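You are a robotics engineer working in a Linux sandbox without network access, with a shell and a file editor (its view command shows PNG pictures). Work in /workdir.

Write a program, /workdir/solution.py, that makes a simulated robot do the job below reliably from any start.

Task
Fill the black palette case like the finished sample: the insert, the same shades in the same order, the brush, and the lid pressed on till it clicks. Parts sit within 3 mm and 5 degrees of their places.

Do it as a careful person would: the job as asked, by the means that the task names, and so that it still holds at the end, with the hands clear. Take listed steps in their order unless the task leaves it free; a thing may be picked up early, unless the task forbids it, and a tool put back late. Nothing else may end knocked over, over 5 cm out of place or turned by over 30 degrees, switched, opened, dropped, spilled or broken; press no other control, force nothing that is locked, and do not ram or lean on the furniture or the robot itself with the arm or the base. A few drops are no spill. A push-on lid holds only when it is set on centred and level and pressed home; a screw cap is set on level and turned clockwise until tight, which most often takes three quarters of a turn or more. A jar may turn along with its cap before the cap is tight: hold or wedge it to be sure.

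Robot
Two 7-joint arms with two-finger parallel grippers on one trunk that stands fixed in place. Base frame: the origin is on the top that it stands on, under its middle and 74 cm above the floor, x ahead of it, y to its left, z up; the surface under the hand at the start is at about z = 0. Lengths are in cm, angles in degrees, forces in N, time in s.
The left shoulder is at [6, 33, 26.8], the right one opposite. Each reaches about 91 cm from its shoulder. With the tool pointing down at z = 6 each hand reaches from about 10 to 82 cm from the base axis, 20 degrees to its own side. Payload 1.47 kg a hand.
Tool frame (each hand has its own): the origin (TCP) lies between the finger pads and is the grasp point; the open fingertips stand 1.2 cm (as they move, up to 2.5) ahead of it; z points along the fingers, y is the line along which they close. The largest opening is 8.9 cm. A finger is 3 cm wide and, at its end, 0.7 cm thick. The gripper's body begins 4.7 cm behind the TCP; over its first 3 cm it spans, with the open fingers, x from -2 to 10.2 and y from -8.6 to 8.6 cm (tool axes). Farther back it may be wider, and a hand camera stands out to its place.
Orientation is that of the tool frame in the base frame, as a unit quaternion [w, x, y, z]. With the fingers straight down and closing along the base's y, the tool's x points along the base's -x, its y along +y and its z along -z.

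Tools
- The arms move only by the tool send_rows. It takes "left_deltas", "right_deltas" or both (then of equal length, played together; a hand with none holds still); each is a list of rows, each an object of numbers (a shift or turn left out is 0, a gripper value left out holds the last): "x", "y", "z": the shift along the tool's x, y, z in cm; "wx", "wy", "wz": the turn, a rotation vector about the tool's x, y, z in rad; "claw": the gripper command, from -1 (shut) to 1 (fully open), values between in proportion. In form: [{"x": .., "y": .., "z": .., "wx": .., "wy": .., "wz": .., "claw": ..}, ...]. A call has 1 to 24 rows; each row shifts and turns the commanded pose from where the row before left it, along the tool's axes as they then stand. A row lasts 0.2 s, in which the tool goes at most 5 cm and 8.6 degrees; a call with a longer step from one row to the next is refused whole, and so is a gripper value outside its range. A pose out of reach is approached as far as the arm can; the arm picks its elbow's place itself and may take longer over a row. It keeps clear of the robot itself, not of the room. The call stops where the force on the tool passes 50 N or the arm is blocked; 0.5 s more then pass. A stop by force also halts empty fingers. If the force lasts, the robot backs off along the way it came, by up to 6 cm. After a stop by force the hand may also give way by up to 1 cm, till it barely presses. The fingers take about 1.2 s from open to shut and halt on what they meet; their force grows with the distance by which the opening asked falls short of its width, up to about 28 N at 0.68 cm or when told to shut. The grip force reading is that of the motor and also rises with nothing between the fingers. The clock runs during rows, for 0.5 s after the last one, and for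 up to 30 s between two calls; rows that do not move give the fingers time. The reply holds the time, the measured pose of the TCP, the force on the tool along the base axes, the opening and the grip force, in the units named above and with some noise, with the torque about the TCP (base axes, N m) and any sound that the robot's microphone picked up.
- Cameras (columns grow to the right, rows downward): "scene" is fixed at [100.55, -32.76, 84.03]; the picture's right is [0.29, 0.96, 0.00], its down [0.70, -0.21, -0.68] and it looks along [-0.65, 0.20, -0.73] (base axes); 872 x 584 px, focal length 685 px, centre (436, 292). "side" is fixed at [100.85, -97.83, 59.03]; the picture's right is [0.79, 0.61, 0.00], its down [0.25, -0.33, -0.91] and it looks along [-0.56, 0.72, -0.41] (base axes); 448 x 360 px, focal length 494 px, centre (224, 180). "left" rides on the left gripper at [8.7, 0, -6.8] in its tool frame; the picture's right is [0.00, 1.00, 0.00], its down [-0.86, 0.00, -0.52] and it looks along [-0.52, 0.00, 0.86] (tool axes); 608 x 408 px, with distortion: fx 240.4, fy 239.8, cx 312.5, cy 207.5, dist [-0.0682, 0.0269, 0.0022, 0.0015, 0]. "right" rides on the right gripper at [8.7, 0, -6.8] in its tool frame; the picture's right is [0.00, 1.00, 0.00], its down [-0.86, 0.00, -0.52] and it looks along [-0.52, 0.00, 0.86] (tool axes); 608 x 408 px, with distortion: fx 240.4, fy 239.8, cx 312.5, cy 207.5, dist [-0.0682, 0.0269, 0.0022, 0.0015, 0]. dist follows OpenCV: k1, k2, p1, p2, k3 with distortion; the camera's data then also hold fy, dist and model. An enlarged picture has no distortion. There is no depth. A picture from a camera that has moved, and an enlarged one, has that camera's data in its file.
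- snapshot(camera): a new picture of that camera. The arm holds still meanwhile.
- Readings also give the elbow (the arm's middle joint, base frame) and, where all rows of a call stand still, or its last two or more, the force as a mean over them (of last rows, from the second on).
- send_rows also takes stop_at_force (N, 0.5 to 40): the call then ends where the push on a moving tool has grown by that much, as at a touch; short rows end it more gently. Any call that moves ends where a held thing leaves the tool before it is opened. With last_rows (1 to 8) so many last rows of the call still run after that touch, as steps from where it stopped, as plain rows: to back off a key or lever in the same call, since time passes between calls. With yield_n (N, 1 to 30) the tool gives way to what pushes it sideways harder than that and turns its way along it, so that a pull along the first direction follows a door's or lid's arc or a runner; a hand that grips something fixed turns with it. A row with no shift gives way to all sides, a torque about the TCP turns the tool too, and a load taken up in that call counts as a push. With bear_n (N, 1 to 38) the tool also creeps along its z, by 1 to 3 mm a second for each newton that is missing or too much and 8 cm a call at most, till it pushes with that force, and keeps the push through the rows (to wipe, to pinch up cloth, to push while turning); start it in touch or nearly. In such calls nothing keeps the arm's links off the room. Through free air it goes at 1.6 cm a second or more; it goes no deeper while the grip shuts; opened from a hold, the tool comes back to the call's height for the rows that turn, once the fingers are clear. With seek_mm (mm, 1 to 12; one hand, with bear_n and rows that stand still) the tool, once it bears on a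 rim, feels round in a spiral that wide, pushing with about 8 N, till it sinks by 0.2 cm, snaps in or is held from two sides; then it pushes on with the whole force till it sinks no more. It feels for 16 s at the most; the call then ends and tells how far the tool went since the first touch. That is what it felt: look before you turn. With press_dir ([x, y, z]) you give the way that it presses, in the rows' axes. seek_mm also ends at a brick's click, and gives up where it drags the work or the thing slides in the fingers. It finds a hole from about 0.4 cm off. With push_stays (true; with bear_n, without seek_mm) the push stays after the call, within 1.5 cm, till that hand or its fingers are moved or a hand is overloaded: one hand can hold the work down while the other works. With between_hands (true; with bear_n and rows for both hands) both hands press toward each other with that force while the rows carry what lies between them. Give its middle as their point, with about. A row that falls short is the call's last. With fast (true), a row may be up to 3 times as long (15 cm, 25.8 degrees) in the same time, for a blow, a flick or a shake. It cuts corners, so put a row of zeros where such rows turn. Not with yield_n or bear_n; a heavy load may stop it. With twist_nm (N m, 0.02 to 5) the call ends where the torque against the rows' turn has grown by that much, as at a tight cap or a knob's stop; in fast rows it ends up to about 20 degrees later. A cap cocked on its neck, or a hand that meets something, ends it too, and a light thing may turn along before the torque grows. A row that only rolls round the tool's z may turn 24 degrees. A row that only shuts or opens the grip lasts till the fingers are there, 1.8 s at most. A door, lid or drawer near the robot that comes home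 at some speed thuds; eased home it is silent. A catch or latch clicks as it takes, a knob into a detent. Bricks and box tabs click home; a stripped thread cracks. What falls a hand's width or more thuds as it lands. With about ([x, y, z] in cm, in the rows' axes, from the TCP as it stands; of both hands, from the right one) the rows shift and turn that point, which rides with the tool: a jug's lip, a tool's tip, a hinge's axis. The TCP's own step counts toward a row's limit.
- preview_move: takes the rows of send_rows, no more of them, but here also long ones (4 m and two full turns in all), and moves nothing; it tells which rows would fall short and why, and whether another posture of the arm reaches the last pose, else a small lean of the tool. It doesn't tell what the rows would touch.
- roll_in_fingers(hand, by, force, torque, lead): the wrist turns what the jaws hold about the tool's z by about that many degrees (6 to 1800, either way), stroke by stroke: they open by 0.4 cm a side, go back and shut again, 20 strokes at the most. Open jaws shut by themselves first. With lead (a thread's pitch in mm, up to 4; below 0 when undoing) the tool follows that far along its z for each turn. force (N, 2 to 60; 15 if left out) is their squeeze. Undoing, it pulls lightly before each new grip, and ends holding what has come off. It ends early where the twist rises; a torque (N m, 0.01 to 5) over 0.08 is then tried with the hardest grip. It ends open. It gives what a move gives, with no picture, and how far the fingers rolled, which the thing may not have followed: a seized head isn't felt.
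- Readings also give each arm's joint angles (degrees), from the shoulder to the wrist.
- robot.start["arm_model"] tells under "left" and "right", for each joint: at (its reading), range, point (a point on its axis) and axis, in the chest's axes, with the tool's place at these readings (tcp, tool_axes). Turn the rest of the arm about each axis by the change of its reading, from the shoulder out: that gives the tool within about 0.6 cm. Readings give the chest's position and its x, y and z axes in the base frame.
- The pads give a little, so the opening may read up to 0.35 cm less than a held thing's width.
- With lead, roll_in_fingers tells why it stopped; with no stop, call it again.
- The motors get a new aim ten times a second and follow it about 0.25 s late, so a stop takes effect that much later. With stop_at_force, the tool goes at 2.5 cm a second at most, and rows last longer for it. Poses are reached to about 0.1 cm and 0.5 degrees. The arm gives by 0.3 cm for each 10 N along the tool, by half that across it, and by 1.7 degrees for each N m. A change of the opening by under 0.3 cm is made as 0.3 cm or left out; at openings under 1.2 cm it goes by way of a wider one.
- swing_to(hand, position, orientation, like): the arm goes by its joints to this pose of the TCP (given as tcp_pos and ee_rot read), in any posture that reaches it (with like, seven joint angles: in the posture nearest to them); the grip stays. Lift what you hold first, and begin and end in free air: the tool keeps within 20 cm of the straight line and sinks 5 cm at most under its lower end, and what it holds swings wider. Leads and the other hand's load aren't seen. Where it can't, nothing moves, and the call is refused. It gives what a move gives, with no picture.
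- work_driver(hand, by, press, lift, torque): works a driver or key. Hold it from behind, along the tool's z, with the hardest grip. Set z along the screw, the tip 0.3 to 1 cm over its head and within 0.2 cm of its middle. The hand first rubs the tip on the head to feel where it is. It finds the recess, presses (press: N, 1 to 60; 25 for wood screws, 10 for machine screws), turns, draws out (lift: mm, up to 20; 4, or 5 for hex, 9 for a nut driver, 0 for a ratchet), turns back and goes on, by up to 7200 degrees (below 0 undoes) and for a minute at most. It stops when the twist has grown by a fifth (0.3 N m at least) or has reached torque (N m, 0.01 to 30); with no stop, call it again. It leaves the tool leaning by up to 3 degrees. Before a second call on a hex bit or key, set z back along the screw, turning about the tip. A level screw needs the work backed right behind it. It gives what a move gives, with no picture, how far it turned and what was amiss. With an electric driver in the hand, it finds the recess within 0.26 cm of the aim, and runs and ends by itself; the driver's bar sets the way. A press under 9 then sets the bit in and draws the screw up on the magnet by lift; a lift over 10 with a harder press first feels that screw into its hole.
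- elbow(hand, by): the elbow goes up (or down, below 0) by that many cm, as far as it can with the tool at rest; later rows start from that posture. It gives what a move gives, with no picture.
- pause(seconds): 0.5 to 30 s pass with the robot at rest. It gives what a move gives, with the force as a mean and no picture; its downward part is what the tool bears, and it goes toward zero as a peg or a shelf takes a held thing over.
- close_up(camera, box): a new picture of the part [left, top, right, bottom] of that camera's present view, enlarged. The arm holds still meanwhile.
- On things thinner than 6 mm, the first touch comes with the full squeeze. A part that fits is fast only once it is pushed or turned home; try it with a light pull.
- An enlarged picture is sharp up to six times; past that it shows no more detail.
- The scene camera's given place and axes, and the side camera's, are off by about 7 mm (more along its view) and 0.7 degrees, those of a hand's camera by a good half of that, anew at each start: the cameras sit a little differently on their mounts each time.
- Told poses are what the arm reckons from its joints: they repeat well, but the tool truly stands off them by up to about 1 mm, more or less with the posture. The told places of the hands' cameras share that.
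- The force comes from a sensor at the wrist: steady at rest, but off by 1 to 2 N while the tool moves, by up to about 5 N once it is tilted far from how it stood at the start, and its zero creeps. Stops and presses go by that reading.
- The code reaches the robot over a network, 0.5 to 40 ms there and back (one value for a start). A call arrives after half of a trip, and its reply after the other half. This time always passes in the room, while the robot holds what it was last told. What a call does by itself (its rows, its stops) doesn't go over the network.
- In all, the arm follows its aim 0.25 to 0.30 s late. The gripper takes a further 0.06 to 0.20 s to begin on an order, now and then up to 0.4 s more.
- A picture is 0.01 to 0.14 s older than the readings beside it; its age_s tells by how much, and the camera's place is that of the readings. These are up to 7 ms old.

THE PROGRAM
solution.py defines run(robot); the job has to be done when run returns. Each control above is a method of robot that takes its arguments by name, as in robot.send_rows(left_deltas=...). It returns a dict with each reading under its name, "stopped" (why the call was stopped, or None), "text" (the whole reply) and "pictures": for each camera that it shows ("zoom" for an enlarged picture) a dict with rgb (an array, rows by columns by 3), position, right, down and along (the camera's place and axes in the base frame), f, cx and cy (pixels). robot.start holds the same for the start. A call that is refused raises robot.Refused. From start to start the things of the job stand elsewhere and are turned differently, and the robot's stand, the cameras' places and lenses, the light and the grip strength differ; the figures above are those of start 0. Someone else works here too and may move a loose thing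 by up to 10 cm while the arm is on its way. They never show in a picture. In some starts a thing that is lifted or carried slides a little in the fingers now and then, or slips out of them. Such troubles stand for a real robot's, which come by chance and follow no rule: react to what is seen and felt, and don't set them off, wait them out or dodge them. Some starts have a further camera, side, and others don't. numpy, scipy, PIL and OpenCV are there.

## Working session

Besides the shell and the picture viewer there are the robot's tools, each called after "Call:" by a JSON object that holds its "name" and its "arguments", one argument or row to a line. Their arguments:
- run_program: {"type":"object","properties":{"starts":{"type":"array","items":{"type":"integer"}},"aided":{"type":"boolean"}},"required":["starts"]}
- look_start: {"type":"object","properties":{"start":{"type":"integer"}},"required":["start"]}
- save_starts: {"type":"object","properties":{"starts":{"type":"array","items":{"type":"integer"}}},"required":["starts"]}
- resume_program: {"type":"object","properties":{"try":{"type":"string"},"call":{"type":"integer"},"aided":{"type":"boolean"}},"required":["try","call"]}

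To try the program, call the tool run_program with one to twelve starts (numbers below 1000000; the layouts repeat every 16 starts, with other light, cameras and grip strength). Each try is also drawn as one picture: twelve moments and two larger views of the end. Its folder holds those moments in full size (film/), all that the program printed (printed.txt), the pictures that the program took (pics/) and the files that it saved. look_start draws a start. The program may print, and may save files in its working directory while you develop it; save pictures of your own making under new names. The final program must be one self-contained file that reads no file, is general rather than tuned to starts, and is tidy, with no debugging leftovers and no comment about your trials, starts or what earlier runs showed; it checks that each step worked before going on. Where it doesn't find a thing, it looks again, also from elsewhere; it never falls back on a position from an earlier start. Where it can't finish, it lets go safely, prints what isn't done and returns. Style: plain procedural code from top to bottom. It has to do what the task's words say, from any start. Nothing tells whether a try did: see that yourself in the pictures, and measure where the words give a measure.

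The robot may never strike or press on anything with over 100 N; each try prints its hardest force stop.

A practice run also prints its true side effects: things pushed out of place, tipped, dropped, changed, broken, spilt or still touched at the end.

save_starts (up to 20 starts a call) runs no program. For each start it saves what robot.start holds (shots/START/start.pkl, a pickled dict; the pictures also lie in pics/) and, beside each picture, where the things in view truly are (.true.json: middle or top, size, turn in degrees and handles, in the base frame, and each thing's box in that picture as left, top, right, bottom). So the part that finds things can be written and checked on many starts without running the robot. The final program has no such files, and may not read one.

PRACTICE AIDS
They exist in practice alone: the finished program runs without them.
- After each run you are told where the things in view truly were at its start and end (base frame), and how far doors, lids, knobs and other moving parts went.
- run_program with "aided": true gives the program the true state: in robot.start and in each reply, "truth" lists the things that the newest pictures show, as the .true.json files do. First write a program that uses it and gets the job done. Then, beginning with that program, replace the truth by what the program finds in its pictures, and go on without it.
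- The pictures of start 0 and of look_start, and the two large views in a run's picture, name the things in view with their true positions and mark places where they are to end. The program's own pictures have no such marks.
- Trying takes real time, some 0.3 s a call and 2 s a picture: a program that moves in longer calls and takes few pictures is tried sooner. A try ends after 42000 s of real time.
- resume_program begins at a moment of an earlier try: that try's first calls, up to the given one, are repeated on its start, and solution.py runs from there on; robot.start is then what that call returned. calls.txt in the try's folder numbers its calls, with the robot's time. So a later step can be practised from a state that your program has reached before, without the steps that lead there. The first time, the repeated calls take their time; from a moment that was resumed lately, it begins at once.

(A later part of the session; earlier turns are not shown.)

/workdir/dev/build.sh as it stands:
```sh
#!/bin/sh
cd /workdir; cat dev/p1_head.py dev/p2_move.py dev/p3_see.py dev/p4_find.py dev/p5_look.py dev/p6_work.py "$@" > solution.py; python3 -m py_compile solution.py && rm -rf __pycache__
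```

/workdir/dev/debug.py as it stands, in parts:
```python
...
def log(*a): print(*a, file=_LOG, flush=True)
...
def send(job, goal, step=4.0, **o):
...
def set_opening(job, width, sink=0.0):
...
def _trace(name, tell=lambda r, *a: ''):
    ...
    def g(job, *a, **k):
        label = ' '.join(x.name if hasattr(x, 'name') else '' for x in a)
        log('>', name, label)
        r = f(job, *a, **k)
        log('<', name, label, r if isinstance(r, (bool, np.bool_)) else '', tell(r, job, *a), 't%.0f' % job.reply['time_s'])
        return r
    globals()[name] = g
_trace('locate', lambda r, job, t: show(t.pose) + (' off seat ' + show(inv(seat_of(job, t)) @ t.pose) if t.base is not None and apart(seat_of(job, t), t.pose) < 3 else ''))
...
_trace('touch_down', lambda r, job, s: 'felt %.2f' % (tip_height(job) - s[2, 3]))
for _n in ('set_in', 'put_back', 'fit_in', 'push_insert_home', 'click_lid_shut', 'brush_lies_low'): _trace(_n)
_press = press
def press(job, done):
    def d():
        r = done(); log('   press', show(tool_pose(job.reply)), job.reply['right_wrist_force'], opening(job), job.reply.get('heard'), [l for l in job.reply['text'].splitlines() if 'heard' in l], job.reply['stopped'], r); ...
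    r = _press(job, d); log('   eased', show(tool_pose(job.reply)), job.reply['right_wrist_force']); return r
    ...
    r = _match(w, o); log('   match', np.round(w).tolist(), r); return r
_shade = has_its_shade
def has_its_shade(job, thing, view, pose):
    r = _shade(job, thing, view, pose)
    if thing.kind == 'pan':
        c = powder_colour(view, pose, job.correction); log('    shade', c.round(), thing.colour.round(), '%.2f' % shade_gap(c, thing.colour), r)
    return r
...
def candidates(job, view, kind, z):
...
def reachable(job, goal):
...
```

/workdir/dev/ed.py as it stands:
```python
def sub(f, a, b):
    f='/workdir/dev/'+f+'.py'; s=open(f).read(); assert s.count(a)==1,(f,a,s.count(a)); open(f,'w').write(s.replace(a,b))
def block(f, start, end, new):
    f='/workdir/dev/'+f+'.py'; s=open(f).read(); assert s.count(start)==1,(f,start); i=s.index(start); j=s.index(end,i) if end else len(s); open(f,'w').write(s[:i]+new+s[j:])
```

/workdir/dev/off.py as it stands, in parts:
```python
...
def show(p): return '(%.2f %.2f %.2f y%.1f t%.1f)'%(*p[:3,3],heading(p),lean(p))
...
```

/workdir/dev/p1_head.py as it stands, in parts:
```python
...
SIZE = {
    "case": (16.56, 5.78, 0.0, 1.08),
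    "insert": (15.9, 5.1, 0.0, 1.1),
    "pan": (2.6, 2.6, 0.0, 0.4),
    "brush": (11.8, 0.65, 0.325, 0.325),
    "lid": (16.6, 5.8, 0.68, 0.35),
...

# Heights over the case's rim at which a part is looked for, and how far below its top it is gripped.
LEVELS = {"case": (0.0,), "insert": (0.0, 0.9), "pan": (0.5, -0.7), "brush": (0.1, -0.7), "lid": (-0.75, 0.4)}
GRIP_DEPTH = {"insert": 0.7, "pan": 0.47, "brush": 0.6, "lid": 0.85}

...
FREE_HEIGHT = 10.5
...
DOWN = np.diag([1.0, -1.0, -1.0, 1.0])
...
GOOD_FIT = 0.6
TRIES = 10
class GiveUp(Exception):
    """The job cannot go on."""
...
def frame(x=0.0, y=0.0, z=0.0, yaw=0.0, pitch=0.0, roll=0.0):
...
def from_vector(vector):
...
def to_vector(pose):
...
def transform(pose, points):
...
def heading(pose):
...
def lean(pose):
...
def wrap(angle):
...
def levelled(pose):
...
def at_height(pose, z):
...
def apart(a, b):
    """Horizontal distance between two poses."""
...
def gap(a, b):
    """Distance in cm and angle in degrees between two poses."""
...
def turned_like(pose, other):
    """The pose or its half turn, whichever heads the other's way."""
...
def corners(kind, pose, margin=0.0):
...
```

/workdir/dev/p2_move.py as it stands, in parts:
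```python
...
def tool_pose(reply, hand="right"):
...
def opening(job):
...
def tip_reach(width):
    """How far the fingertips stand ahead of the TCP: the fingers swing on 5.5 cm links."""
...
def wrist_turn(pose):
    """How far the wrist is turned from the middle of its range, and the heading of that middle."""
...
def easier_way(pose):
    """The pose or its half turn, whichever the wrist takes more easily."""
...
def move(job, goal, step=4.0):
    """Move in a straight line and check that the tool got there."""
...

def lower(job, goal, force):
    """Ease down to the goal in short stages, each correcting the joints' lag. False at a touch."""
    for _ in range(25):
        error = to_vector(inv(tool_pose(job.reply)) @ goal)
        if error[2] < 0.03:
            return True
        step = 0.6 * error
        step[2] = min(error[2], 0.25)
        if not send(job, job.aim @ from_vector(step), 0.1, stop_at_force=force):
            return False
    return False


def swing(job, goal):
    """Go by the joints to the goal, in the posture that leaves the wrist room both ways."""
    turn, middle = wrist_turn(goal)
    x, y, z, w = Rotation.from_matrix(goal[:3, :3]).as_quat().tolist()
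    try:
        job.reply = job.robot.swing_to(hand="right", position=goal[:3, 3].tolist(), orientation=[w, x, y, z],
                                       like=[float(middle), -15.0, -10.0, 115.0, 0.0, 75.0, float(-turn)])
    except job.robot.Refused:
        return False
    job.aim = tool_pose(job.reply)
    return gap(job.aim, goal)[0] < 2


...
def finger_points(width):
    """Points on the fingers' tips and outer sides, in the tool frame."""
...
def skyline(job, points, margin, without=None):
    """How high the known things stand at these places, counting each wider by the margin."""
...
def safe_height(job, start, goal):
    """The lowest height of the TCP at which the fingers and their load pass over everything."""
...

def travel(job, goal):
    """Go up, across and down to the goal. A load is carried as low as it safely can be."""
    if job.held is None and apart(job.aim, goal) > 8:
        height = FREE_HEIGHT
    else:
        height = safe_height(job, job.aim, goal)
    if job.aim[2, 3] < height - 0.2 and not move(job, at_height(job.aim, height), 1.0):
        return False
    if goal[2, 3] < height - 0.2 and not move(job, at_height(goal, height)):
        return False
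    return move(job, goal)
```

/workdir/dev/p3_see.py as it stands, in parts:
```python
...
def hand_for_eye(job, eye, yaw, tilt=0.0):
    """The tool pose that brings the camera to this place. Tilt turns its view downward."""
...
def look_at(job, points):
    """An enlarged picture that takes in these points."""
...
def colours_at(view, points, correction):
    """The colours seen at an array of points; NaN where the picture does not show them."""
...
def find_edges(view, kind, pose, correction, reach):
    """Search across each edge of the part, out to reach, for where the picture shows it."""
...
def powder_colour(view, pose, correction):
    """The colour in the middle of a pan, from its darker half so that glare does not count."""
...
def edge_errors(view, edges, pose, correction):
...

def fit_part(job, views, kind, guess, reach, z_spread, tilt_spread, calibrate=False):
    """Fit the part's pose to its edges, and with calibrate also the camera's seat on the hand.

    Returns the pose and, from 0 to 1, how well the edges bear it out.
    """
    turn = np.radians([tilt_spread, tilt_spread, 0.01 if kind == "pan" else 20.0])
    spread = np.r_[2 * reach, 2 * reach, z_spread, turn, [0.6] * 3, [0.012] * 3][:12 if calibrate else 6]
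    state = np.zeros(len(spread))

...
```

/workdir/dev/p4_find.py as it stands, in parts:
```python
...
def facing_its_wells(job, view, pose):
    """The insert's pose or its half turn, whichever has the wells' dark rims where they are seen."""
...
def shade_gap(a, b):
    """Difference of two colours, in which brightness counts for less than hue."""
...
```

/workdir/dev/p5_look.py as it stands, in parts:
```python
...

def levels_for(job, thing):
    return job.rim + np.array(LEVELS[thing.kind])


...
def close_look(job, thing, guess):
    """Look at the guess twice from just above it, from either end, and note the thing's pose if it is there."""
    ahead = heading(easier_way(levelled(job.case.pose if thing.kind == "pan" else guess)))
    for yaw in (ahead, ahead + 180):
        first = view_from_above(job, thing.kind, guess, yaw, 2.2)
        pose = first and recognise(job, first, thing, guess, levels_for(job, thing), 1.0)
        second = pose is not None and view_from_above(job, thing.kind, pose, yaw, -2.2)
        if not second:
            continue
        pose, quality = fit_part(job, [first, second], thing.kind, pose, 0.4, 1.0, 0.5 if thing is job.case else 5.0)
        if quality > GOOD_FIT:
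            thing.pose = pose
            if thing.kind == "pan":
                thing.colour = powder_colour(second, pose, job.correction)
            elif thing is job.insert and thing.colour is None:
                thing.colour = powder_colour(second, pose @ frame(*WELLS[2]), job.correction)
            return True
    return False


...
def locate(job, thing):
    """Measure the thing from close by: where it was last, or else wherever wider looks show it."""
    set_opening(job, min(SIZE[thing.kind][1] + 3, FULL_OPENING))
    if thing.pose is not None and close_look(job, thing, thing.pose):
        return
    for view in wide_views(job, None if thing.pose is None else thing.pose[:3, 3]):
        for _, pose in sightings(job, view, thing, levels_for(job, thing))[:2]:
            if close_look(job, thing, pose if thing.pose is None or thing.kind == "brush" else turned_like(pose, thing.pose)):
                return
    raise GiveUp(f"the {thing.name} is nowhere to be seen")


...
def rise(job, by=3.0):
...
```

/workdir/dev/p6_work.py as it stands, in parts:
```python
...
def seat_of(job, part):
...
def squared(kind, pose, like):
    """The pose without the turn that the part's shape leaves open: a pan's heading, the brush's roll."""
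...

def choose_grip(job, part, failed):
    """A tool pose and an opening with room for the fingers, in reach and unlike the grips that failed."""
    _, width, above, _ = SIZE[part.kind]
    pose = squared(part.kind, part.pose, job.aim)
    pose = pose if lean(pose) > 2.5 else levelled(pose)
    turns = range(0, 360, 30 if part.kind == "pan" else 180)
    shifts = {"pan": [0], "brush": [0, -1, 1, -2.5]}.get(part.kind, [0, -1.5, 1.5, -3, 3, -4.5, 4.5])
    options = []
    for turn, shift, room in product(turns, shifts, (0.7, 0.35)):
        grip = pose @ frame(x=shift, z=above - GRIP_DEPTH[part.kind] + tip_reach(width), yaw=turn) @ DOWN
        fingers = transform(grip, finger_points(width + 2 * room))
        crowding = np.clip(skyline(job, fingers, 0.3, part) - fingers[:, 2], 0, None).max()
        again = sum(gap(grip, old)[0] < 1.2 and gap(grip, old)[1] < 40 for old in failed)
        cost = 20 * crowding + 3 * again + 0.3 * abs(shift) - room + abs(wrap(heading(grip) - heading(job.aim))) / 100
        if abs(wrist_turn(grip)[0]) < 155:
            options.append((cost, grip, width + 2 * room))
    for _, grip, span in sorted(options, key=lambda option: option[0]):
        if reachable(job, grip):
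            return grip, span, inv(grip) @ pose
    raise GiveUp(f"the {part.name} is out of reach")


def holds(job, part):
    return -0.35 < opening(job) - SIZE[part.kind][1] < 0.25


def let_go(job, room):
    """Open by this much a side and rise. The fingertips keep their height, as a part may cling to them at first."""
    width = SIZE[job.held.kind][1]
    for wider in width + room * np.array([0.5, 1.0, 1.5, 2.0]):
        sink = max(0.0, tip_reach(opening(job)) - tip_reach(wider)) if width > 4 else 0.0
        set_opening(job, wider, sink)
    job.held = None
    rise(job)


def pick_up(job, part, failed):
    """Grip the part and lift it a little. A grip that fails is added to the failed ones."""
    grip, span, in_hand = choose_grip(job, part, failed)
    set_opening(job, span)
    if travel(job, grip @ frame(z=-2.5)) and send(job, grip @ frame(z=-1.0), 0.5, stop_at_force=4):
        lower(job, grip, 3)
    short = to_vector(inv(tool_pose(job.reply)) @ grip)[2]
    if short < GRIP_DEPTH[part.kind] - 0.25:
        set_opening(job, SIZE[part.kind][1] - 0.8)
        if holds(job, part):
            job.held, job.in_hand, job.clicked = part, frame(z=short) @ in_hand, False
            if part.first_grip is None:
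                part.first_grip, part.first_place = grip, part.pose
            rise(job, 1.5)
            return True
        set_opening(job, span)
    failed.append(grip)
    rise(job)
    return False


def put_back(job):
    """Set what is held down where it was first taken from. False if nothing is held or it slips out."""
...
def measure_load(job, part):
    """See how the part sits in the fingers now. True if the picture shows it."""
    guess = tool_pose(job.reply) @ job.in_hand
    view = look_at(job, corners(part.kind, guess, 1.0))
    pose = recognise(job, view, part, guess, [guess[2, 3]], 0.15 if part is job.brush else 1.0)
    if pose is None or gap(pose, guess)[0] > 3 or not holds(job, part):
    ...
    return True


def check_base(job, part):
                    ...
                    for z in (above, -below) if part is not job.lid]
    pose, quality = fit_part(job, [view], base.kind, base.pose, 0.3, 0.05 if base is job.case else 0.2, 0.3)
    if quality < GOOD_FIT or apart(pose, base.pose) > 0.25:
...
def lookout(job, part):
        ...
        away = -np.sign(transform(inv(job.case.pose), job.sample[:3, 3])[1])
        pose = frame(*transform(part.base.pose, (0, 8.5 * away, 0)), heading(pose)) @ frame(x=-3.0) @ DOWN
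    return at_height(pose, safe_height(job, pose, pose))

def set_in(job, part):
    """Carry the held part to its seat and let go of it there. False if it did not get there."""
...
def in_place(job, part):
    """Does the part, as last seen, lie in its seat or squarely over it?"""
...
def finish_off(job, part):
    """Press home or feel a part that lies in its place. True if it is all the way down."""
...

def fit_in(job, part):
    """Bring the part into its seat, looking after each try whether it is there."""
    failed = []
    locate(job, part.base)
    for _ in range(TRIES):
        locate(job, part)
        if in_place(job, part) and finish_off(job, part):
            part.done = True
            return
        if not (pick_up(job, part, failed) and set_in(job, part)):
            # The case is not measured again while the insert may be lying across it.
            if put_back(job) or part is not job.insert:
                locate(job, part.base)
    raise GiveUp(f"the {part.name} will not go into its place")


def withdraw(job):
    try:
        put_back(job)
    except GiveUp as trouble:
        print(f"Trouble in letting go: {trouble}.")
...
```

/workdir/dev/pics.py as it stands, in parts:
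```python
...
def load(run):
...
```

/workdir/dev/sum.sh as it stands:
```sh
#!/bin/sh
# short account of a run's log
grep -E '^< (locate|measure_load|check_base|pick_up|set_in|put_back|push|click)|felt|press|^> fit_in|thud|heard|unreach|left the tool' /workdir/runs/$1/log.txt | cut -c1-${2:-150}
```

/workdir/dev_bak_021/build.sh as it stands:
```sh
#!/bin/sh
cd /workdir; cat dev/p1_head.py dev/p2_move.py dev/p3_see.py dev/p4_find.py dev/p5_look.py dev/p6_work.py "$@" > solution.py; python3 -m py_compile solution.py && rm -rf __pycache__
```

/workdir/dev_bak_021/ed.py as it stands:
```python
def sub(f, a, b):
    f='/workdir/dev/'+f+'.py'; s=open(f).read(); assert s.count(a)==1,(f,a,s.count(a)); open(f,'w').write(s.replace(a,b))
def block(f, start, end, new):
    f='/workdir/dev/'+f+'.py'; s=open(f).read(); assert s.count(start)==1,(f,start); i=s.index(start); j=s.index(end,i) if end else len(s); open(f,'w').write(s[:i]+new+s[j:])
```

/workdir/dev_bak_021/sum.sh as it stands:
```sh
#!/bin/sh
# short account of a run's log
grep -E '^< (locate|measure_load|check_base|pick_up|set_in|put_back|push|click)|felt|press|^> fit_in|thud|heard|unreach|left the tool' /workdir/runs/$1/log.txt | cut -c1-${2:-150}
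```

```bash
cd /workdir; python3 - <<'EOF'
exec(open('/workdir/dev/ed.py').read())
block('p3_see','def fit_part',None,'''def fit_part(job, views, kind, guess, reach, z_spread, tilt_spread, calibrate=False, min_sides=2):
    """Fit the part's pose to its edges, and with calibrate also the camera's seat on the hand.

    Returns the pose and, from 0 to 1, how well the edges bear it out.
    """
    # Glare makes a pan look larger, by an amount of its own in each view; shadows blur the brush's outline.
    extras = [0.6] * 3 + [0.012] * 3 if calibrate else [0.04] * len(views) * (kind == "pan")
    slack = 0.1 if kind == "brush" else 0.03
    turn = np.radians([tilt_spread, tilt_spread, 0.01 if kind == "pan" else 20.0])
    spread = np.r_[2 * reach, 2 * reach, z_spread, turn, extras]
    state = np.zeros(len(spread))

    def unpack(state):
        return guess @ from_vector(state[:6]), from_vector(state[6:]) if calibrate else job.correction

    def errors(state):
        swells = state[6:] if kind == "pan" else np.zeros(len(views))
        return np.concatenate([edge_errors(view, found, *unpack(state)) - swell
                               for view, found, swell in zip(views, edges, swells)])

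    def residuals(state):
        misses = errors(state) * strong / max(width / 8, slack / 2)
        return np.r_[np.sign(misses) * np.sqrt(np.log1p(misses ** 2)) / 3, state / spread]

    finest = max(0.12, 2 * slack, 2.2 * norm(views[0].told[:3, 3] - guess[:3, 3]) / views[0].f)
    for width in np.maximum(reach * np.array([1, 0.6, 0.3, 0]), finest):
        edges = [find_edges(view, kind, *unpack(state), width) for view in views]
        strong, sides = np.vstack(edges)[:, 7:].T
        state = least_squares(residuals, state, x_scale=spread, max_nfev=25).x
    pose, job.correction = unpack(state)
    good = strong * (np.abs(errors(state)) < slack + 0.4 * norm(np.vstack(edges)[:, 5:7], axis=1))
    shares = sorted(good[sides == side].mean() for side in np.unique(sides) if np.sum(sides == side) >= 4)
    if len(shares) < min_sides:
        return pose, 0.0
    return pose, (np.mean(shares) + shares[int(len(shares) > 3)]) / 2


''')
EOF
cat > /tmp/p.py <<'EOF'
exec(open('/workdir/dev/off.py').read())
for run in sys.argv[1:]:
    D=load(run)
    for i,(ns,k,guess,p,q,corr,screens,a,kw) in enumerate(D['fits']):
        if k!='pan': continue
        vs=[D['views'][n] for n in ns]
        for v,s in zip(vs,screens): v.screens=s
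        job=SimpleNamespace(correction=corr)
        held=vs[0].opening<3
        if len(ns)==1 and not held and q>0.6: continue
        p2,q2=fit_part(job,vs,k,guess,a[0],0.1 if held else 1.0,5 if held else 12)
        print(run,ns,'HELD' if held else '    ','from',show(guess),'was',show(p),'%.2f'%q,'now',show(p2),'%.2f'%q2, powder_colour(vs[0],p2,corr).round())
        if i>60: break
EOF
python3 /tmp/p.py 021_start0 021_start1 022_start2
```

```text
021_start0 [29, 30]      from (52.55 -37.25 2.51 y-0.0 t0.1) was (52.57 -37.26 2.54 y0.0 t0.2) 1.00 now (52.57 -37.26 2.54 y-0.0 t0.1) 1.00 [253. 162. 186.]
021_start0 [31] HELD from (41.36 -20.93 4.13 y-44.5 t0.5) was (41.31 -20.99 4.10 y-44.5 t0.1) 1.00 now (41.33 -21.01 4.12 y-44.5 t0.1) 1.00 [130.  77.  88.]
021_start0 [33, 34]      from (41.48 -20.99 2.36 y135.1 t0.1) was (41.48 -20.99 2.35 y135.1 t0.5) 1.00 now (41.47 -20.98 2.34 y135.1 t0.1) 1.00 [204. 122. 143.]
021_start0 [37, 38]      from (44.43 -29.14 2.56 y0.0 t0.3) was (44.41 -29.13 2.53 y0.0 t0.6) 1.00 now (44.41 -29.13 2.52 y0.0 t0.2) 1.00 [254. 237. 197.]
021_start0 [39] HELD from (39.26 -18.80 4.13 y-44.8 t0.1) was (39.19 -18.90 4.12 y-44.8 t0.3) 1.00 now (39.20 -18.91 4.13 y-44.8 t0.3) 1.00 [138. 123.  99.]
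021_start0 [41, 42]      from (39.22 -18.79 2.40 y135.2 t0.1) was (39.19 -18.77 2.37 y135.2 t0.7) 1.00 now (39.18 -18.77 2.35 y135.2 t0.1) 1.00 [198. 178. 143.]
021_start0 [45, 46]      from (62.38 -27.29 2.41 y-0.0 t0.2) was (62.42 -27.31 2.46 y0.0 t0.7) 1.00 now (62.42 -27.32 2.48 y-0.0 t0.1) 1.00 [131.  81. 160.]
021_start0 [47] HELD from (36.97 -16.58 4.19 y-45.0 t0.2) was (36.99 -16.65 4.20 y-45.0 t0.4) 1.00 now (36.98 -16.64 4.19 y-45.0 t0.4) 1.00 [56. 37. 69.]
021_start0 [49, 50]      from (37.02 -16.56 2.26 y135.1 t0.2) was (37.04 -16.58 2.32 y135.1 t0.5) 1.00 now (37.05 -16.58 2.33 y135.1 t0.1) 1.00 [ 95.  57. 119.]
021_start0 [53, 54]      from (54.25 -19.19 2.42 y-0.0 t0.2) was (54.28 -19.21 2.48 y0.0 t0.5) 1.00 now (54.29 -19.21 2.49 y-0.0 t0.1) 1.00 [241. 130.  66.]
021_start0 [55] HELD from (34.78 -14.40 4.15 y-44.9 t0.3) was (34.79 -14.44 4.17 y-44.9 t0.7) 1.00 now (34.78 -14.42 4.16 y-44.9 t0.7) 1.00 [132.  65.  35.]
021_start0 [57, 58]      from (34.77 -14.33 2.30 y135.2 t0.2) was (34.78 -14.33 2.32 y135.2 t0.2) 1.00 now (34.78 -14.33 2.32 y135.2 t0.1) 1.00 [193.  93.  43.]
021_start0 [61, 62]      from (53.38 -28.22 2.37 y0.0 t0.2) was (53.46 -28.25 2.53 y0.0 t1.4) 1.00 now (53.48 -28.27 2.57 y0.0 t0.1) 1.00 [127.  81.  61.]
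021_start0 [63] HELD from (32.67 -12.23 4.07 y135.3 t0.3) was (32.66 -12.30 4.06 y135.3 t1.0) 1.00 now (32.65 -12.29 4.07 y135.3 t1.0) 1.00 [68. 46. 36.]
021_start0 [65, 66]      from (32.55 -12.15 2.27 y135.1 t0.3) was (32.62 -12.18 2.38 y135.1 t1.1) 1.00 now (32.63 -12.19 2.41 y135.1 t0.2) 1.00 [114.  74.  55.]
021_start1 [29, 30]      from (56.11 -40.74 2.47 y-0.0 t0.4) was (56.11 -40.75 2.48 y-0.0 t0.4) 1.00 now (56.11 -40.75 2.47 y-0.0 t0.4) 1.00 [249. 161. 192.]
021_start1 [31] HELD from (45.07 -24.52 4.09 y-44.8 t0.1) was (45.23 -24.53 4.08 y-44.8 t0.7) 1.00 now (45.24 -24.54 4.09 y-44.8 t0.7) 1.00 [123.  74.  89.]
021_start1 [33, 34]      from (45.05 -24.56 2.34 y135.0 t0.3) was (45.05 -24.56 2.34 y135.0 t0.3) 1.00 now (45.05 -24.56 2.34 y135.0 t0.3) 1.00 [205. 125. 152.]
021_start1 [37, 38]      from (48.05 -32.64 2.56 y0.0 t0.3) was (48.02 -32.63 2.49 y0.0 t0.9) 0.90 now (48.02 -32.63 2.47 y0.0 t0.8) 0.92 [255. 254. 222.]
021_start1 [39] HELD from (42.96 -22.31 3.98 y-45.0 t0.5) was (43.04 -22.24 4.03 y-45.0 t0.3) 1.00 now (43.01 -22.21 3.99 y-45.0 t0.4) 1.00 [134. 121. 101.]
021_start1 [41, 42]      from (42.87 -22.32 2.36 y135.0 t0.3) was (42.90 -22.34 2.38 y135.0 t0.2) 1.00 now (42.90 -22.34 2.39 y135.0 t0.3) 1.00 [199. 182. 153.]
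021_start1 [45, 46]      from (65.97 -30.85 2.38 y-0.0 t0.2) was (66.04 -30.89 2.49 y0.0 t1.3) 1.00 now (66.06 -30.90 2.53 y-0.0 t0.3) 1.00 [145.  92. 188.]
021_start1 [47] HELD from (40.75 -20.18 4.08 y-44.9 t0.1) was (40.79 -20.09 4.05 y-44.9 t0.6) 1.00 now (40.81 -20.11 4.08 y-44.9 t0.5) 1.00 [64. 43. 84.]
021_start1 [49, 50]      from (40.72 -20.15 2.27 y135.0 t0.3) was (40.76 -20.17 2.33 y135.0 t0.6) 1.00 now (40.76 -20.18 2.34 y135.0 t0.3) 1.00 [ 98.  61. 131.]
021_start1 [53, 54]      from (57.86 -22.72 2.39 y-0.0 t0.2) was (57.90 -22.75 2.45 y0.0 t0.8) 1.00 now (57.91 -22.76 2.47 y-0.0 t0.3) 1.00 [255. 149.  80.]
021_start1 [55] HELD from (38.36 -18.08 4.05 y-44.9 t0.1) was (38.55 -18.01 4.07 y-44.9 t0.7) 1.00 now (38.53 -18.00 4.05 y-44.9 t0.7) 1.00 [129.  64.  36.]
021_start1 [57, 58]      from (38.53 -17.92 2.28 y135.1 t0.3) was (38.56 -17.94 2.34 y135.1 t0.5) 1.00 now (38.56 -17.94 2.35 y135.1 t0.3) 1.00 [201.  99.  49.]
021_start1 [61, 62]      from (56.97 -31.75 2.30 y-0.0 t0.3) was (57.06 -31.78 2.47 y0.0 t1.2) 1.00 now (57.08 -31.80 2.51 y-0.0 t0.3) 1.00 [130.  85.  67.]
021_start1 [63] HELD from (36.43 -15.82 4.11 y-44.9 t0.3) was (36.50 -15.74 4.09 y-44.9 t0.5) 1.00 now (36.51 -15.75 4.11 y-44.9 t0.5) 1.00 [63. 45. 37.]
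021_start1 [65, 66]      from (36.29 -15.70 2.25 y135.0 t0.3) was (36.36 -15.73 2.38 y135.0 t1.2) 1.00 now (36.37 -15.75 2.41 y135.0 t0.3) 1.00 [100.  66.  51.]
022_start2 [43, 44]      from (52.56 -37.15 2.56 y0.0 t0.1) was (52.54 -37.14 2.51 y0.0 t0.6) 1.00 now (52.53 -37.14 2.50 y-0.0 t0.1) 1.00 [255. 173. 199.]
022_start2 [45] HELD from (41.41 -20.74 4.06 y-45.0 t0.5) was (41.49 -20.73 4.11 y-45.0 t0.4) 1.00 now (41.46 -20.71 4.07 y-45.0 t0.4) 1.00 [135.  80.  93.]
022_start2 [47, 48]      from (41.50 -20.85 2.36 y135.1 t0.3) was (41.52 -20.86 2.39 y135.1 t0.1) 1.00 now (41.52 -20.86 2.39 y135.1 t0.2) 1.00 [231. 140. 164.]
022_start2 [51, 52]      from (44.79 -29.25 3.29 y0.0 t0.0) was (44.51 -29.14 2.80 y0.1 t3.8) 0.67 now (44.39 -29.04 2.55 y-0.0 t0.1) 0.96 [254. 254. 228.]
022_start2 [55]      from (44.51 -29.14 2.80 y0.1 t3.8) was (44.65 -28.75 2.61 y0.0 t3.6) 0.10 now (44.45 -28.83 2.25 y-1.8 t17.3) 0.36 [233. 196. 148.]
022_start2 [55]      from (43.05 -30.42 1.28 y0.0 t0.0) was (43.04 -30.14 1.18 y-0.0 t3.3) 0.23 now (43.34 -30.61 1.91 y-4.1 t32.4) 0.88 [253. 252. 210.]
022_start2 [56]      from (44.51 -29.14 2.80 y0.1 t3.8) was (44.52 -29.38 1.75 y0.4 t10.4) 0.23 now (44.28 -29.27 2.26 y0.5 t12.5) 0.28 [229. 195. 149.]
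022_start2 [56]      from (45.00 -31.62 2.48 y0.0 t0.0) was (45.01 -31.85 2.63 y-0.0 t0.2) 0.12 now (44.99 -31.85 2.63 y-0.0 t1.6) 0.12 [249. 219. 178.]
022_start2 [58]      from (43.39 -30.65 1.28 y0.0 t0.0) was (42.87 -30.27 0.63 y-0.1 t4.4) 0.25 now (43.36 -30.59 1.98 y-3.9 t32.3) 0.87 [254. 249. 204.]
022_start2 [58]      from (42.90 -30.32 1.28 y0.0 t0.0) was (42.79 -30.23 0.50 y-0.0 t4.1) 0.29 now (43.40 -30.54 1.83 y-1.8 t27.5) 0.68 [254. 250. 205.]
022_start2 [59]      from (43.39 -30.65 1.28 y0.0 t0.0) was (43.99 -30.91 0.42 y-0.1 t4.7) 0.25 now (43.71 -30.73 1.07 y-1.2 t16.4) 0.52 [230. 208. 169.]
022_start2 [59]      from (44.04 -30.98 1.28 y0.0 t0.0) was (43.86 -30.82 1.11 y0.0 t1.3) 0.16 now (43.75 -31.01 1.54 y-0.3 t10.5) 0.17 [236. 215. 175.]
022_start2 [59]      from (45.69 -32.18 1.28 y0.0 t0.0) was (46.09 -31.95 1.46 y0.0 t0.2) 0.05 now (46.08 -31.96 1.45 y0.0 t1.1) 0.05 [214. 186. 149.]
022_start2 [60]      from (44.89 -29.38 2.48 y0.0 t0.0) was (44.87 -29.03 2.23 y0.0 t0.5) 0.08 now (44.93 -29.07 2.32 y-0.0 t1.6) 0.06 [248. 207. 157.]
022_start2 [60]      from (42.75 -30.39 1.28 y0.0 t0.0) was (43.26 -30.15 1.51 y0.0 t2.5) 0.14 now (43.22 -30.57 1.77 y-4.1 t33.1) 0.79 [253. 253. 230.]
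022_start2 [61]      from (44.89 -29.38 2.48 y0.0 t0.0) was (44.68 -28.85 2.07 y0.0 t0.9) 0.07 now (44.72 -28.94 2.03 y-0.0 t8.8) 0.10 [238. 204. 155.]
022_start2 [61]      from (41.04 -29.05 1.28 y0.0 t0.0) was (41.04 -29.05 1.28 y0.0 t0.0) 0.00 now (41.04 -29.05 1.28 y0.0 t0.0) 0.00 [182. 160. 128.]
022_start2 [61]      from (45.54 -32.20 1.28 y0.0 t0.0) was (45.77 -32.21 1.42 y0.0 t0.2) 0.08 now (45.75 -32.19 1.54 y0.0 t3.3) 0.08 [254. 225. 182.]
```

```bash
cd /workdir; python3 - <<'EOF'
exec(open('/workdir/dev/ed.py').read())
sub('p3_see','swells = state[6:] if kind','swells = np.clip(state[6:], -0.1, 0.1) if kind')
sub('p1_head','''# Heights over the case's rim at which a part is looked for, and how far below its top it is gripped.
''','''# Heights over the case's rim at which a part is looked for, the tilt to expect of it,
# and how far below its top it is gripped.
''')
sub('p1_head','GRIP_DEPTH = {','TILT_SPREAD = {"case": 0.5, "insert": 5.0, "pan": 12.0, "brush": 5.0, "lid": 5.0}\nGRIP_DEPTH = {')
block('p2_move','def lower','def swing','''def lower(job, goal, force):
    """Ease down to the goal in short stages, each correcting the joints' lag. False at a touch."""
    resting = job.reply["right_wrist_force"][2]
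    for _ in range(25):
        error = to_vector(inv(tool_pose(job.reply)) @ goal)
        if error[2] < 0.03:
            return True
        step = 0.6 * error
        step[2] = min(error[2], 0.25)
        free = send(job, job.aim @ from_vector(step), 0.1, stop_at_force=force)
        if not free or job.reply["right_wrist_force"][2] - resting > force:
            return False
    return False


''')
block('p2_move','def travel',None,'''def travel(job, goal):
    """Go up, across and down to the goal. A load is carried slowly and as low as it safely can be."""
    if job.held is None and apart(job.aim, goal) > 8:
        height = FREE_HEIGHT
    else:
        height = safe_height(job, job.aim, goal)
    step = 4.0 if job.held is None else 2.5
    if job.aim[2, 3] < height - 0.2 and not move(job, at_height(job.aim, height), 1.0):
        return False
    if goal[2, 3] < height - 0.2 and not move(job, at_height(goal, height), step):
        return False
    return move(job, goal, step)


''')
block('p5_look','def has_its_shade','def levels_for','''def has_its_colour(job, thing, view, pose):
    """Is an insert at this pose white, and a pan nearer to its own shade than to other shades or an empty well?"""
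    if thing is job.insert:
        face = [(x, y, 0) for x in np.linspace(-7, 7, 15) for y in (-2.3, -0.9, 2.35)]
        blue = colours_at(view, transform(pose, [face]), job.correction)[..., 2]
        return np.sum(blue > 0.8 * np.median(view.rgb[..., 2])) > 0.6 * np.isfinite(blue).sum()
    if thing.kind != "pan" or thing is job.held:
        return True
    colour = powder_colour(view, pose, job.correction)
    rivals = [other for other in job.things if other.colour is not None]
    nearest = min(rivals, key=lambda rival: shade_gap(rival.colour, colour))
    return nearest is thing and shade_gap(thing.colour, colour) < 0.4


def sightings(job, view, thing, levels):
    """Rough poses of what may be the thing in this picture, the likeliest first."""
    hits = [hit for z in levels for hit in candidates(job, view, thing.kind, z)]
    found = []
    for _, pose in sorted(hits, key=lambda hit: -hit[0]):
        if all(apart(pose, other) > 1 for other in found) and has_its_colour(job, thing, view, pose):
            found.append(pose)
    return found


def recognise(job, view, thing, guess, levels, z_spread):
    """The thing's pose in a close picture, at the guess or else anywhere in it; None if it is not there."""
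    def fit_from(start):
        pose, quality = fit_part(job, [view], thing.kind, start, 0.55, z_spread, TILT_SPREAD[thing.kind])
        return pose, quality * (abs(pose[2, 3] - start[2, 3]) < 1.6 and has_its_colour(job, thing, view, pose))

    fits = [fit_from(guess)]
    if fits[0][1] < 0.9:
        fits += [fit_from(start) for start in sightings(job, view, thing, levels)[:3]]
    pose, quality = max(fits, key=lambda fit: fit[1])
    if quality < GOOD_FIT:
        return None
    if thing is job.insert:
        return facing_its_wells(job, view, pose)
    return pose if thing is job.brush else turned_like(pose, guess)


''')
sub('p5_look','pose, 0.4, 1.0, 0.5 if thing is job.case else 5.0)','pose, 0.4, 1.0, TILT_SPREAD[thing.kind])')
sub('p5_look','''        for _, pose in sightings(job, view, thing, levels_for(job, thing))[:2]:
            if close_look(job, thing, pose if thing.pose is None or thing.kind == "brush" else turned_like(pose, thing.pose)):
                return
''','''        for pose in sightings(job, view, thing, levels_for(job, thing))[:2]:
            if close_look(job, thing, turned_like(pose, thing.pose) if thing is job.case else pose):
                return
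''')
block('p6_work','def choose_grip','def holds','''def choose_grip(job, part, failed):
    """A tool pose and an opening with room for the fingers, in reach and unlike the grips that failed."""
    _, width, above, _ = SIZE[part.kind]
    pose = squared(part.kind, part.pose, job.aim)
    # The hand follows a long part's tilt. It takes a leaning pan from straight above, across its level diameter.
    plane = pose if lean(pose) > 2.5 and part.kind != "pan" else levelled(pose)
    middle = np.r_[-0.2 * pose[:2, 2], 0] if part.kind == "pan" else np.zeros(3)
    turns = range(0, 360, 15 if part.kind == "pan" else 180)
    shifts = {"pan": [0], "brush": [0, -1, 1, -2.5]}.get(part.kind, [0, -1.5, 1.5, -3, 3, -4.5, 4.5])
    height = above - GRIP_DEPTH[part.kind] + tip_reach(width)
    options = []
    for turn, shift, room in product(turns, shifts, (0.7, 0.35)):
        grip = frame(*middle) @ plane @ frame(x=shift, z=height, yaw=turn) @ DOWN
        fingers = transform(grip, finger_points(width + 2 * room))
        crowding = np.clip(skyline(job, fingers, 0.3, part) - fingers[:, 2], 0, None).max()
        slant = max(0.0, abs(grip[:3, 1] @ pose[:3, 2]) - 0.04)
        again = sum(gap(grip, old)[0] < 1.2 and gap(grip, old)[1] < 40 for old in failed)
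        swivel = abs(wrap(heading(grip) - heading(job.aim))) / 100
        if abs(wrist_turn(grip)[0]) < 155:
            options.append((20 * (crowding + slant) + 3 * again + 0.3 * abs(shift) - room + swivel, grip, room))
    for _, grip, room in sorted(options, key=lambda option: option[0]):
        if reachable(job, grip):
            return grip, width + 2 * room, inv(grip) @ pose
    raise GiveUp(f"the {part.name} is out of reach")


''')
block('p6_work','def let_go','def pick_up','''def clings(job, part):
    """Does a picture show the part still hanging on one of the open fingers?"""
    width = SIZE[part.kind][1]
    lift = tip_reach(opening(job)) - tip_reach(width)
    poses = [tool_pose(job.reply) @ frame(y=side * (opening(job) - width) / 2, z=lift) @ job.in_hand for side in (-1, 1)]
    view = look_at(job, np.vstack([corners(part.kind, pose, 0.5) for pose in poses]))
    fits = [fit_part(job, [view], part.kind, guess, 0.4, 0.1, 2.0) for guess in poses]
    return any(quality > 0.8 and gap(pose, guess)[0] < 0.6 for (pose, quality), guess in zip(fits, poses))


def let_go(job, room):
    """Open by this much a side with the fingertips keeping their height, and rise.

    A part that clings to a finger is set down, gripped and let go of once more.
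    """
    part, place = job.held, job.aim
    width = SIZE[part.kind][1]
    for _ in range(4):
        for wider in width + room * np.array([0.5, 1.0, 1.5, 2.0]):
            set_opening(job, wider, max(0.0, tip_reach(opening(job)) - tip_reach(wider)) if width > 4 else 0.0)
        job.held = None
        rise(job)
        if not clings(job, part):
            return
        set_opening(job, width - 0.8)
        lower(job, place, 3)
    raise GiveUp(f"the {part.name} clings to the fingers")


''')
sub('p6_work','if short < GRIP_DEPTH[part.kind] - 0.25:','if short < GRIP_DEPTH[part.kind] - 0.15:')
sub('p6_work','0.15 if part is job.brush else 1.0)','0.12 if part.kind in ("pan", "brush") else 1.0)')
sub('p6_work','0.05 if base is job.case else 0.2, 0.3)','0.05 if base is job.case else 0.2, 0.3, min_sides=1)')
sub('p6_work','''        pose = frame(*transform(part.base.pose, (0, 8.5 * away, 0)), heading(pose)) @ frame(x=-3.0) @ DOWN
''','''        eye = transform(frame(*transform(part.base.pose, (0, 8.0 * away, 0)), heading(pose)), (7.6, 0, 0))
        pose = hand_for_eye(job, eye, heading(pose))
''')
sub('p6_work','def press(job, done):','''def nudge_into_well(job, pan):
    """Slide a pan that rides on its well's edge to the middle, by closing the fingers about that middle."""
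    seat = seat_of(job, pan)
    x, y = pan.pose[:2, 3] - seat[:2, 3]
    span = SIZE["pan"][1] + 2 * np.hypot(x, y) + 1.0
    goal = easier_way(frame(*seat[:3, 3], np.degrees(np.arctan2(y, x)) + 90))
    goal = goal @ frame(z=0.14 + tip_reach(SIZE["pan"][1])) @ DOWN
    set_opening(job, span)
    if travel(job, frame(z=1.5) @ goal) and lower(job, goal, 3):
        set_opening(job, SIZE["pan"][1] - 0.4)
        set_opening(job, span)
    rise(job)


def press(job, done):''')
block('p6_work','def fit_in','def withdraw','''def fit_in(job, part):
    """Bring the part into its seat, looking after each try whether it is there."""
    failed = []
    locate(job, part.base)
    for _ in range(TRIES):
        locate(job, part)
        if in_place(job, part) and finish_off(job, part):
            part.done = True
            return
        if part.kind == "pan" and apart(part.pose, seat_of(job, part)) < 1.5:
            nudge_into_well(job, part)
        elif pick_up(job, part, failed) and set_in(job, part):
            continue
        # The case is not measured again while the insert may be lying across it.
        if put_back(job) or part is not job.insert:
            locate(job, part.base)
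    raise GiveUp(f"the {part.name} will not go into its place")


''')
sub('debug','_shade = has_its_shade\ndef has_its_shade','_shade = has_its_colour\ndef has_its_colour')
sub('debug',"    return r\n_cand","    if thing.kind == 'insert' and not r: log('    not white', show(pose))\n    return r\n_cand")
sub('debug',"'brush_lies_low')","'brush_lies_low', 'clings', 'nudge_into_well')")
EOF
sed -i 's/pick_up|set_in|put_back|push|click)/pick_up|set_in|put_back|push|click|nudge|clings.*True)/' dev/sum.sh
dev/build.sh dev/debug.py
```

```text
(no output)
```

Call:
{"name": "run_program", "arguments": {
  "starts": [2,3,4,5,6,7]
}}

```text
start 2: the program ran to its end; ended at 1076 s after 1085 calls; force stops 0; side effects: none; picture: runs/025_start2/film.png
truly, at the start (base frame, cm): palette insert middle [25.0, 0.9, 1.5], turned 135.0 degrees; pink eyeshadow middle [52.6, -37.2, 2.3], turned 135.0 degrees; cream eyeshadow middle [44.4, -29.1, 2.3], turned 135.0 degrees; purple eyeshadow middle [62.4, -27.3, 2.3], turned 135.0 degrees; orange eyeshadow middle [54.3, -19.2, 2.3], turned 135.0 degrees; brown eyeshadow middle [53.5, -28.3, 2.3], turned 135.0 degrees; eye brush middle [30.6, 6.6, 2.1], turned 135.0 degrees; palette lid middle [15.7, -6.5, 1.4], turned -42.0 degrees; palette case middle [37.7, -16.0, 1.5], turned 135.0 degrees; palette kit board middle [38.4, -15.3, 1.1], turned 135.0 degrees; green eyeshadow middle [49.4, -24.2, 2.3], turned 135.0 degrees; finished sample middle [30.1, -23.6, 3.9], turned 135.0 degrees
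truly, at the end (base frame, cm): palette insert middle [37.8, -16.0, 1.8], turned 135.0 degrees; pink eyeshadow middle [41.6, -20.9, 2.2], turned 135.0 degrees; cream eyeshadow middle [39.4, -18.7, 2.2], turned 135.0 degrees; purple eyeshadow middle [37.2, -16.5, 2.2], turned 135.0 degrees; orange eyeshadow middle [35.1, -14.4, 2.2], turned 135.0 degrees; brown eyeshadow middle [32.9, -12.2, 2.2], turned -39.0 degrees; eye brush middle [36.8, -17.2, 2.7], turned -45.0 degrees; palette lid middle [15.7, -6.5, 1.4], turned -42.0 degrees; finished sample middle [30.1, -23.6, 3.9], turned 135.0 degrees; palette case middle [37.7, -16.0, 1.5], turned 135.0 degrees; palette kit board middle [38.4, -15.3, 1.1], turned 135.0 degrees; green eyeshadow middle [49.4, -24.2, 2.3], turned 135.0 degrees; blue eyeshadow middle [48.5, -33.2, 2.3], turned 135.0 degrees
Stopped: the brush will not go into its place. Not done: brush, lid.

start 3: the program ran to its end; ended at 736 s after 707 calls; force stops 0; side effects: none; picture: runs/025_start3/film.png
truly, at the start (base frame, cm): palette insert middle [25.0, 0.9, 1.5], turned 135.0 degrees; pink eyeshadow middle [52.6, -37.2, 2.3], turned 135.0 degrees; cream eyeshadow middle [44.4, -29.1, 2.3], turned 135.0 degrees; purple eyeshadow middle [62.4, -27.3, 2.3], turned 135.0 degrees; orange eyeshadow middle [54.3, -19.2, 2.3], turned 135.0 degrees; brown eyeshadow middle [53.5, -28.3, 2.3], turned 135.0 degrees; eye brush middle [30.6, 6.6, 2.1], turned 135.0 degrees; palette lid middle [15.6, -9.6, 1.4], turned 65.0 degrees; palette case middle [37.7, -16.0, 1.5], turned 135.0 degrees; palette kit board middle [38.4, -15.3, 1.1], turned 135.0 degrees; green eyeshadow middle [49.4, -24.2, 2.3], turned 135.0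 degrees; finished sample middle [30.1, -23.6, 3.9], turned 135.0 degrees
truly, at the end (base frame, cm): palette insert middle [37.6, -16.0, 1.8], turned 135.0 degrees; pink eyeshadow middle [41.5, -20.9, 2.2], turned 140.0 degrees; cream eyeshadow middle [39.3, -18.7, 2.2], turned 137.0 degrees; purple eyeshadow middle [37.1, -16.5, 2.2], turned 135.0 degrees; orange eyeshadow middle [34.9, -14.3, 2.2], turned 133.0 degrees; brown eyeshadow middle [32.7, -12.1, 2.2], turned -45.0 degrees; eye brush middle [38.6, -14.8, 2.3], turned 135.0 degrees; palette lid middle [37.6, -16.0, 2.5], turned -45.0 degrees; palette case middle [37.6, -16.0, 1.5], turned 135.0 degrees; finished sample middle [30.1, -23.6, 3.9], turned 135.0 degrees; palette kit board middle [38.4, -15.3, 1.1], turned 135.0 degrees; green eyeshadow middle [49.4, -24.2, 2.3], turned 135.0 degrees; blue eyeshadow middle [48.5, -33.2, 2.3], turned 135.0 degrees
Done: the case is filled like the sample and its lid has clicked shut.

start 4: the program ran to its end; ended at 735 s after 706 calls; force stops 0; side effects: none; picture: runs/025_start4/film.png
truly, at the start (base frame, cm): palette insert middle [19.0, 5.9, 1.5], turned -66.0 degrees; pink eyeshadow middle [52.6, -37.2, 2.3], turned 135.0 degrees; cream eyeshadow middle [44.4, -29.1, 2.3], turned 135.0 degrees; purple eyeshadow middle [62.4, -27.3, 2.3], turned 135.0 degrees; orange eyeshadow middle [54.3, -19.2, 2.3], turned 135.0 degrees; brown eyeshadow middle [53.5, -28.3, 2.3], turned 135.0 degrees; eye brush middle [30.6, 6.6, 2.1], turned 135.0 degrees; palette lid middle [15.5, -11.2, 1.4], turned 89.0 degrees; finished sample middle [30.1, -23.6, 3.9], turned 135.0 degrees; blue eyeshadow middle [48.5, -33.2, 2.3],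 turned 135.0 degrees; green eyeshadow middle [49.4, -24.2, 2.3], turned 135.0 degrees; palette case middle [37.7, -16.0, 1.5], turned 135.0 degrees; palette kit board middle [38.4, -15.3, 1.1], turned 135.0 degrees
truly, at the end (base frame, cm): palette insert middle [37.8, -16.1, 1.8], turned 135.0 degrees; pink eyeshadow middle [41.6, -21.0, 2.2], turned 135.0 degrees; cream eyeshadow middle [39.4, -18.8, 2.2], turned 135.0 degrees; purple eyeshadow middle [37.3, -16.6, 2.2], turned 135.0 degrees; orange eyeshadow middle [35.1, -14.5, 2.2], turned 135.0 degrees; brown eyeshadow middle [32.9, -12.2, 2.2], turned -45.0 degrees; eye brush middle [38.9, -14.9, 2.3], turned 135.0 degrees; palette lid middle [37.8, -16.0, 2.5], turned -45.0 degrees; palette case middle [37.8, -16.0, 1.5], turned 135.0 degrees; finished sample middle [30.2, -23.6, 3.9], turned 135.0 degrees; palette kit board middle [38.4, -15.3, 1.1], turned 135.0 degrees; green eyeshadow middle [49.4, -24.2, 2.3], turned 135.0 degrees; blue eyeshadow middle [48.5, -33.2, 2.3], turned 135.0 degrees
Done: the case is filled like the sample and its lid has clicked shut.

start 5: the program ran to its end; ended at 1284 s after 1237 calls; force stops 0; side effects: none; picture: runs/025_start5/film.png
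truly, at the start (base frame, cm): palette insert middle [20.9, 4.3, 1.5], turned -75.0 degrees; pink eyeshadow middle [52.6, -37.2, 2.3], turned 135.0 degrees; cream eyeshadow middle [44.4, -29.1, 2.3], turned 135.0 degrees; purple eyeshadow middle [62.4, -27.3, 2.3], turned 135.0 degrees; orange eyeshadow middle [54.3, -19.2, 2.3], turned 135.0 degrees; brown eyeshadow middle [53.5, -28.3, 2.3], turned 135.0 degrees; eye brush middle [30.6, 6.6, 2.1], turned 135.0 degrees; palette lid middle [10.4, -8.6, 1.4], turned -127.0 degrees; blue eyeshadow middle [48.5, -33.2, 2.3], turned 135.0 degrees; green eyeshadow middle [49.4, -24.2, 2.3], turned 135.0 degrees; finished sample middle [30.1, -23.6, 3.9], turned 135.0 degrees; palette case middle [37.7, -16.0, 1.5], turned 135.0 degrees; palette kit board middle [38.4, -15.3, 1.1], turned 135.0 degrees
truly, at the end (base frame, cm): palette insert middle [37.8, -16.0, 1.8], turned 135.0 degrees; pink eyeshadow middle [41.7, -20.9, 2.2], turned 135.0 degrees; cream eyeshadow middle [39.4, -18.7, 2.2], turned 126.0 degrees; purple eyeshadow middle [37.3, -16.5, 2.2], turned 134.0 degrees; orange eyeshadow middle [35.2, -14.3, 2.2], turned 135.0 degrees; brown eyeshadow middle [32.9, -12.1, 2.2], turned -45.0 degrees; eye brush middle [36.8, -17.1, 2.7], turned -45.0 degrees; palette lid middle [10.4, -8.5, 1.4], turned -127.0 degrees; finished sample middle [30.2, -23.6, 3.9], turned 135.0 degrees; palette case middle [37.8, -16.0, 1.5], turned 135.0 degrees; palette kit board middle [38.4, -15.3, 1.1], turned 135.0 degrees; green eyeshadow middle [49.4, -24.2, 2.3], turned 135.0 degrees; blue eyeshadow middle [48.5, -33.2, 2.3], turned 135.0 degrees
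Stopped: the brush will not go into its place. Not done: brush, lid.

start 6: the program ran to its end; ended at 1092 s after 1087 calls; force stops 0; side effects: none; picture: runs/025_start6/film.png
truly, at the start (base frame, cm): palette insert middle [23.5, 1.3, 1.5], turned 131.0 degrees; pink eyeshadow middle [52.6, -37.2, 2.3], turned 135.0 degrees; cream eyeshadow middle [44.4, -29.1, 2.3], turned 135.0 degrees; purple eyeshadow middle [62.4, -27.3, 2.3], turned 135.0 degrees; orange eyeshadow middle [54.3, -19.2, 2.3], turned 135.0 degrees; brown eyeshadow middle [53.5, -28.3, 2.3], turned 135.0 degrees; eye brush middle [30.6, 6.6, 2.1], turned 135.0 degrees; palette lid middle [9.6, -10.1, 1.4], turned 57.0 degrees; blue eyeshadow middle [48.5, -33.2, 2.3], turned 135.0 degrees; green eyeshadow middle [49.4, -24.2, 2.3], turned 135.0 degrees; palette kit board middle [38.4, -15.3, 1.1], turned 135.0 degrees; palette case middle [37.7, -16.0, 1.5], turned 135.0 degrees; finished sample middle [30.1, -23.6, 3.9], turned 135.0 degrees
truly, at the end (base frame, cm): palette insert middle [37.8, -16.0, 1.8], turned 135.0 degrees; pink eyeshadow middle [41.6, -20.9, 2.2], turned 134.0 degrees; cream eyeshadow middle [39.4, -18.7, 2.2], turned 135.0 degrees; purple eyeshadow middle [37.2, -16.5, 2.2], turned 135.0 degrees; orange eyeshadow middle [35.1, -14.4, 2.2], turned 136.0 degrees; brown eyeshadow middle [32.9, -12.2, 2.2], turned -46.0 degrees; eye brush middle [36.8, -17.2, 2.7], turned -45.0 degrees; palette lid middle [9.6, -10.1, 1.4], turned 57.0 degrees; finished sample middle [30.1, -23.6, 3.9], turned 135.0 degrees; palette case middle [37.8, -16.0, 1.5], turned 135.0 degrees; palette kit board middle [38.4, -15.3, 1.1], turned 135.0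 degrees; green eyeshadow middle [49.4, -24.2, 2.3], turned 135.0 degrees; blue eyeshadow middle [48.5, -33.2, 2.3], turned 135.0 degrees
Stopped: the brush will not go into its place. Not done: brush, lid.

start 7: the program ran to its end; ended at 809 s after 755 calls; force stops 0; side effects: none; picture: runs/025_start7/film.png
truly, at the start (base frame, cm): palette insert middle [24.0, 5.5, 1.5], turned -41.0 degrees; pink eyeshadow middle [52.6, -37.2, 2.3], turned 135.0 degrees; cream eyeshadow middle [44.4, -29.1, 2.3], turned 135.0 degrees; purple eyeshadow middle [62.4, -27.3, 2.3], turned 135.0 degrees; orange eyeshadow middle [54.3, -19.2, 2.3], turned 135.0 degrees; brown eyeshadow middle [53.5, -28.3, 2.3], turned 135.0 degrees; eye brush middle [30.6, 6.6, 2.1], turned 135.0 degrees; palette lid middle [18.2, -5.8, 1.4], turned 135.0 degrees; finished sample middle [30.1, -23.6, 3.9], turned 135.0 degrees; blue eyeshadow middle [48.5, -33.2, 2.3], turned 135.0 degrees; green eyeshadow middle [49.4, -24.2, 2.3], turned 135.0 degrees; palette case middle [37.7, -16.0, 1.5], turned 135.0 degrees; palette kit board middle [38.4, -15.3, 1.1], turned 135.0 degrees
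truly, at the end (base frame, cm): palette insert middle [37.7, -16.0, 1.8], turned 135.0 degrees; pink eyeshadow middle [41.6, -21.0, 2.2], turned 136.0 degrees; cream eyeshadow middle [39.4, -18.8, 2.2], turned 135.0 degrees; purple eyeshadow middle [37.2, -16.6, 2.2], turned 134.0 degrees; orange eyeshadow middle [35.0, -14.4, 2.2], turned 137.0 degrees; brown eyeshadow middle [32.9, -12.2, 2.2], turned -47.0 degrees; eye brush middle [38.8, -14.8, 2.3], turned 135.0 degrees; palette lid middle [37.7, -16.0, 2.5], turned -45.0 degrees; palette case middle [37.7, -16.0, 1.5], turned 135.0 degrees; finished sample middle [30.1, -23.6, 3.9], turned 135.0 degrees; palette kit board middle [38.4, -15.3, 1.1], turned 135.0 degrees; green eyeshadow middle [49.4, -24.2, 2.3], turned 135.0 degrees; blue eyeshadow middle [48.5, -33.2, 2.3], turned 135.0 degrees
Done: the case is filled like the sample and its lid has clicked shut.
```

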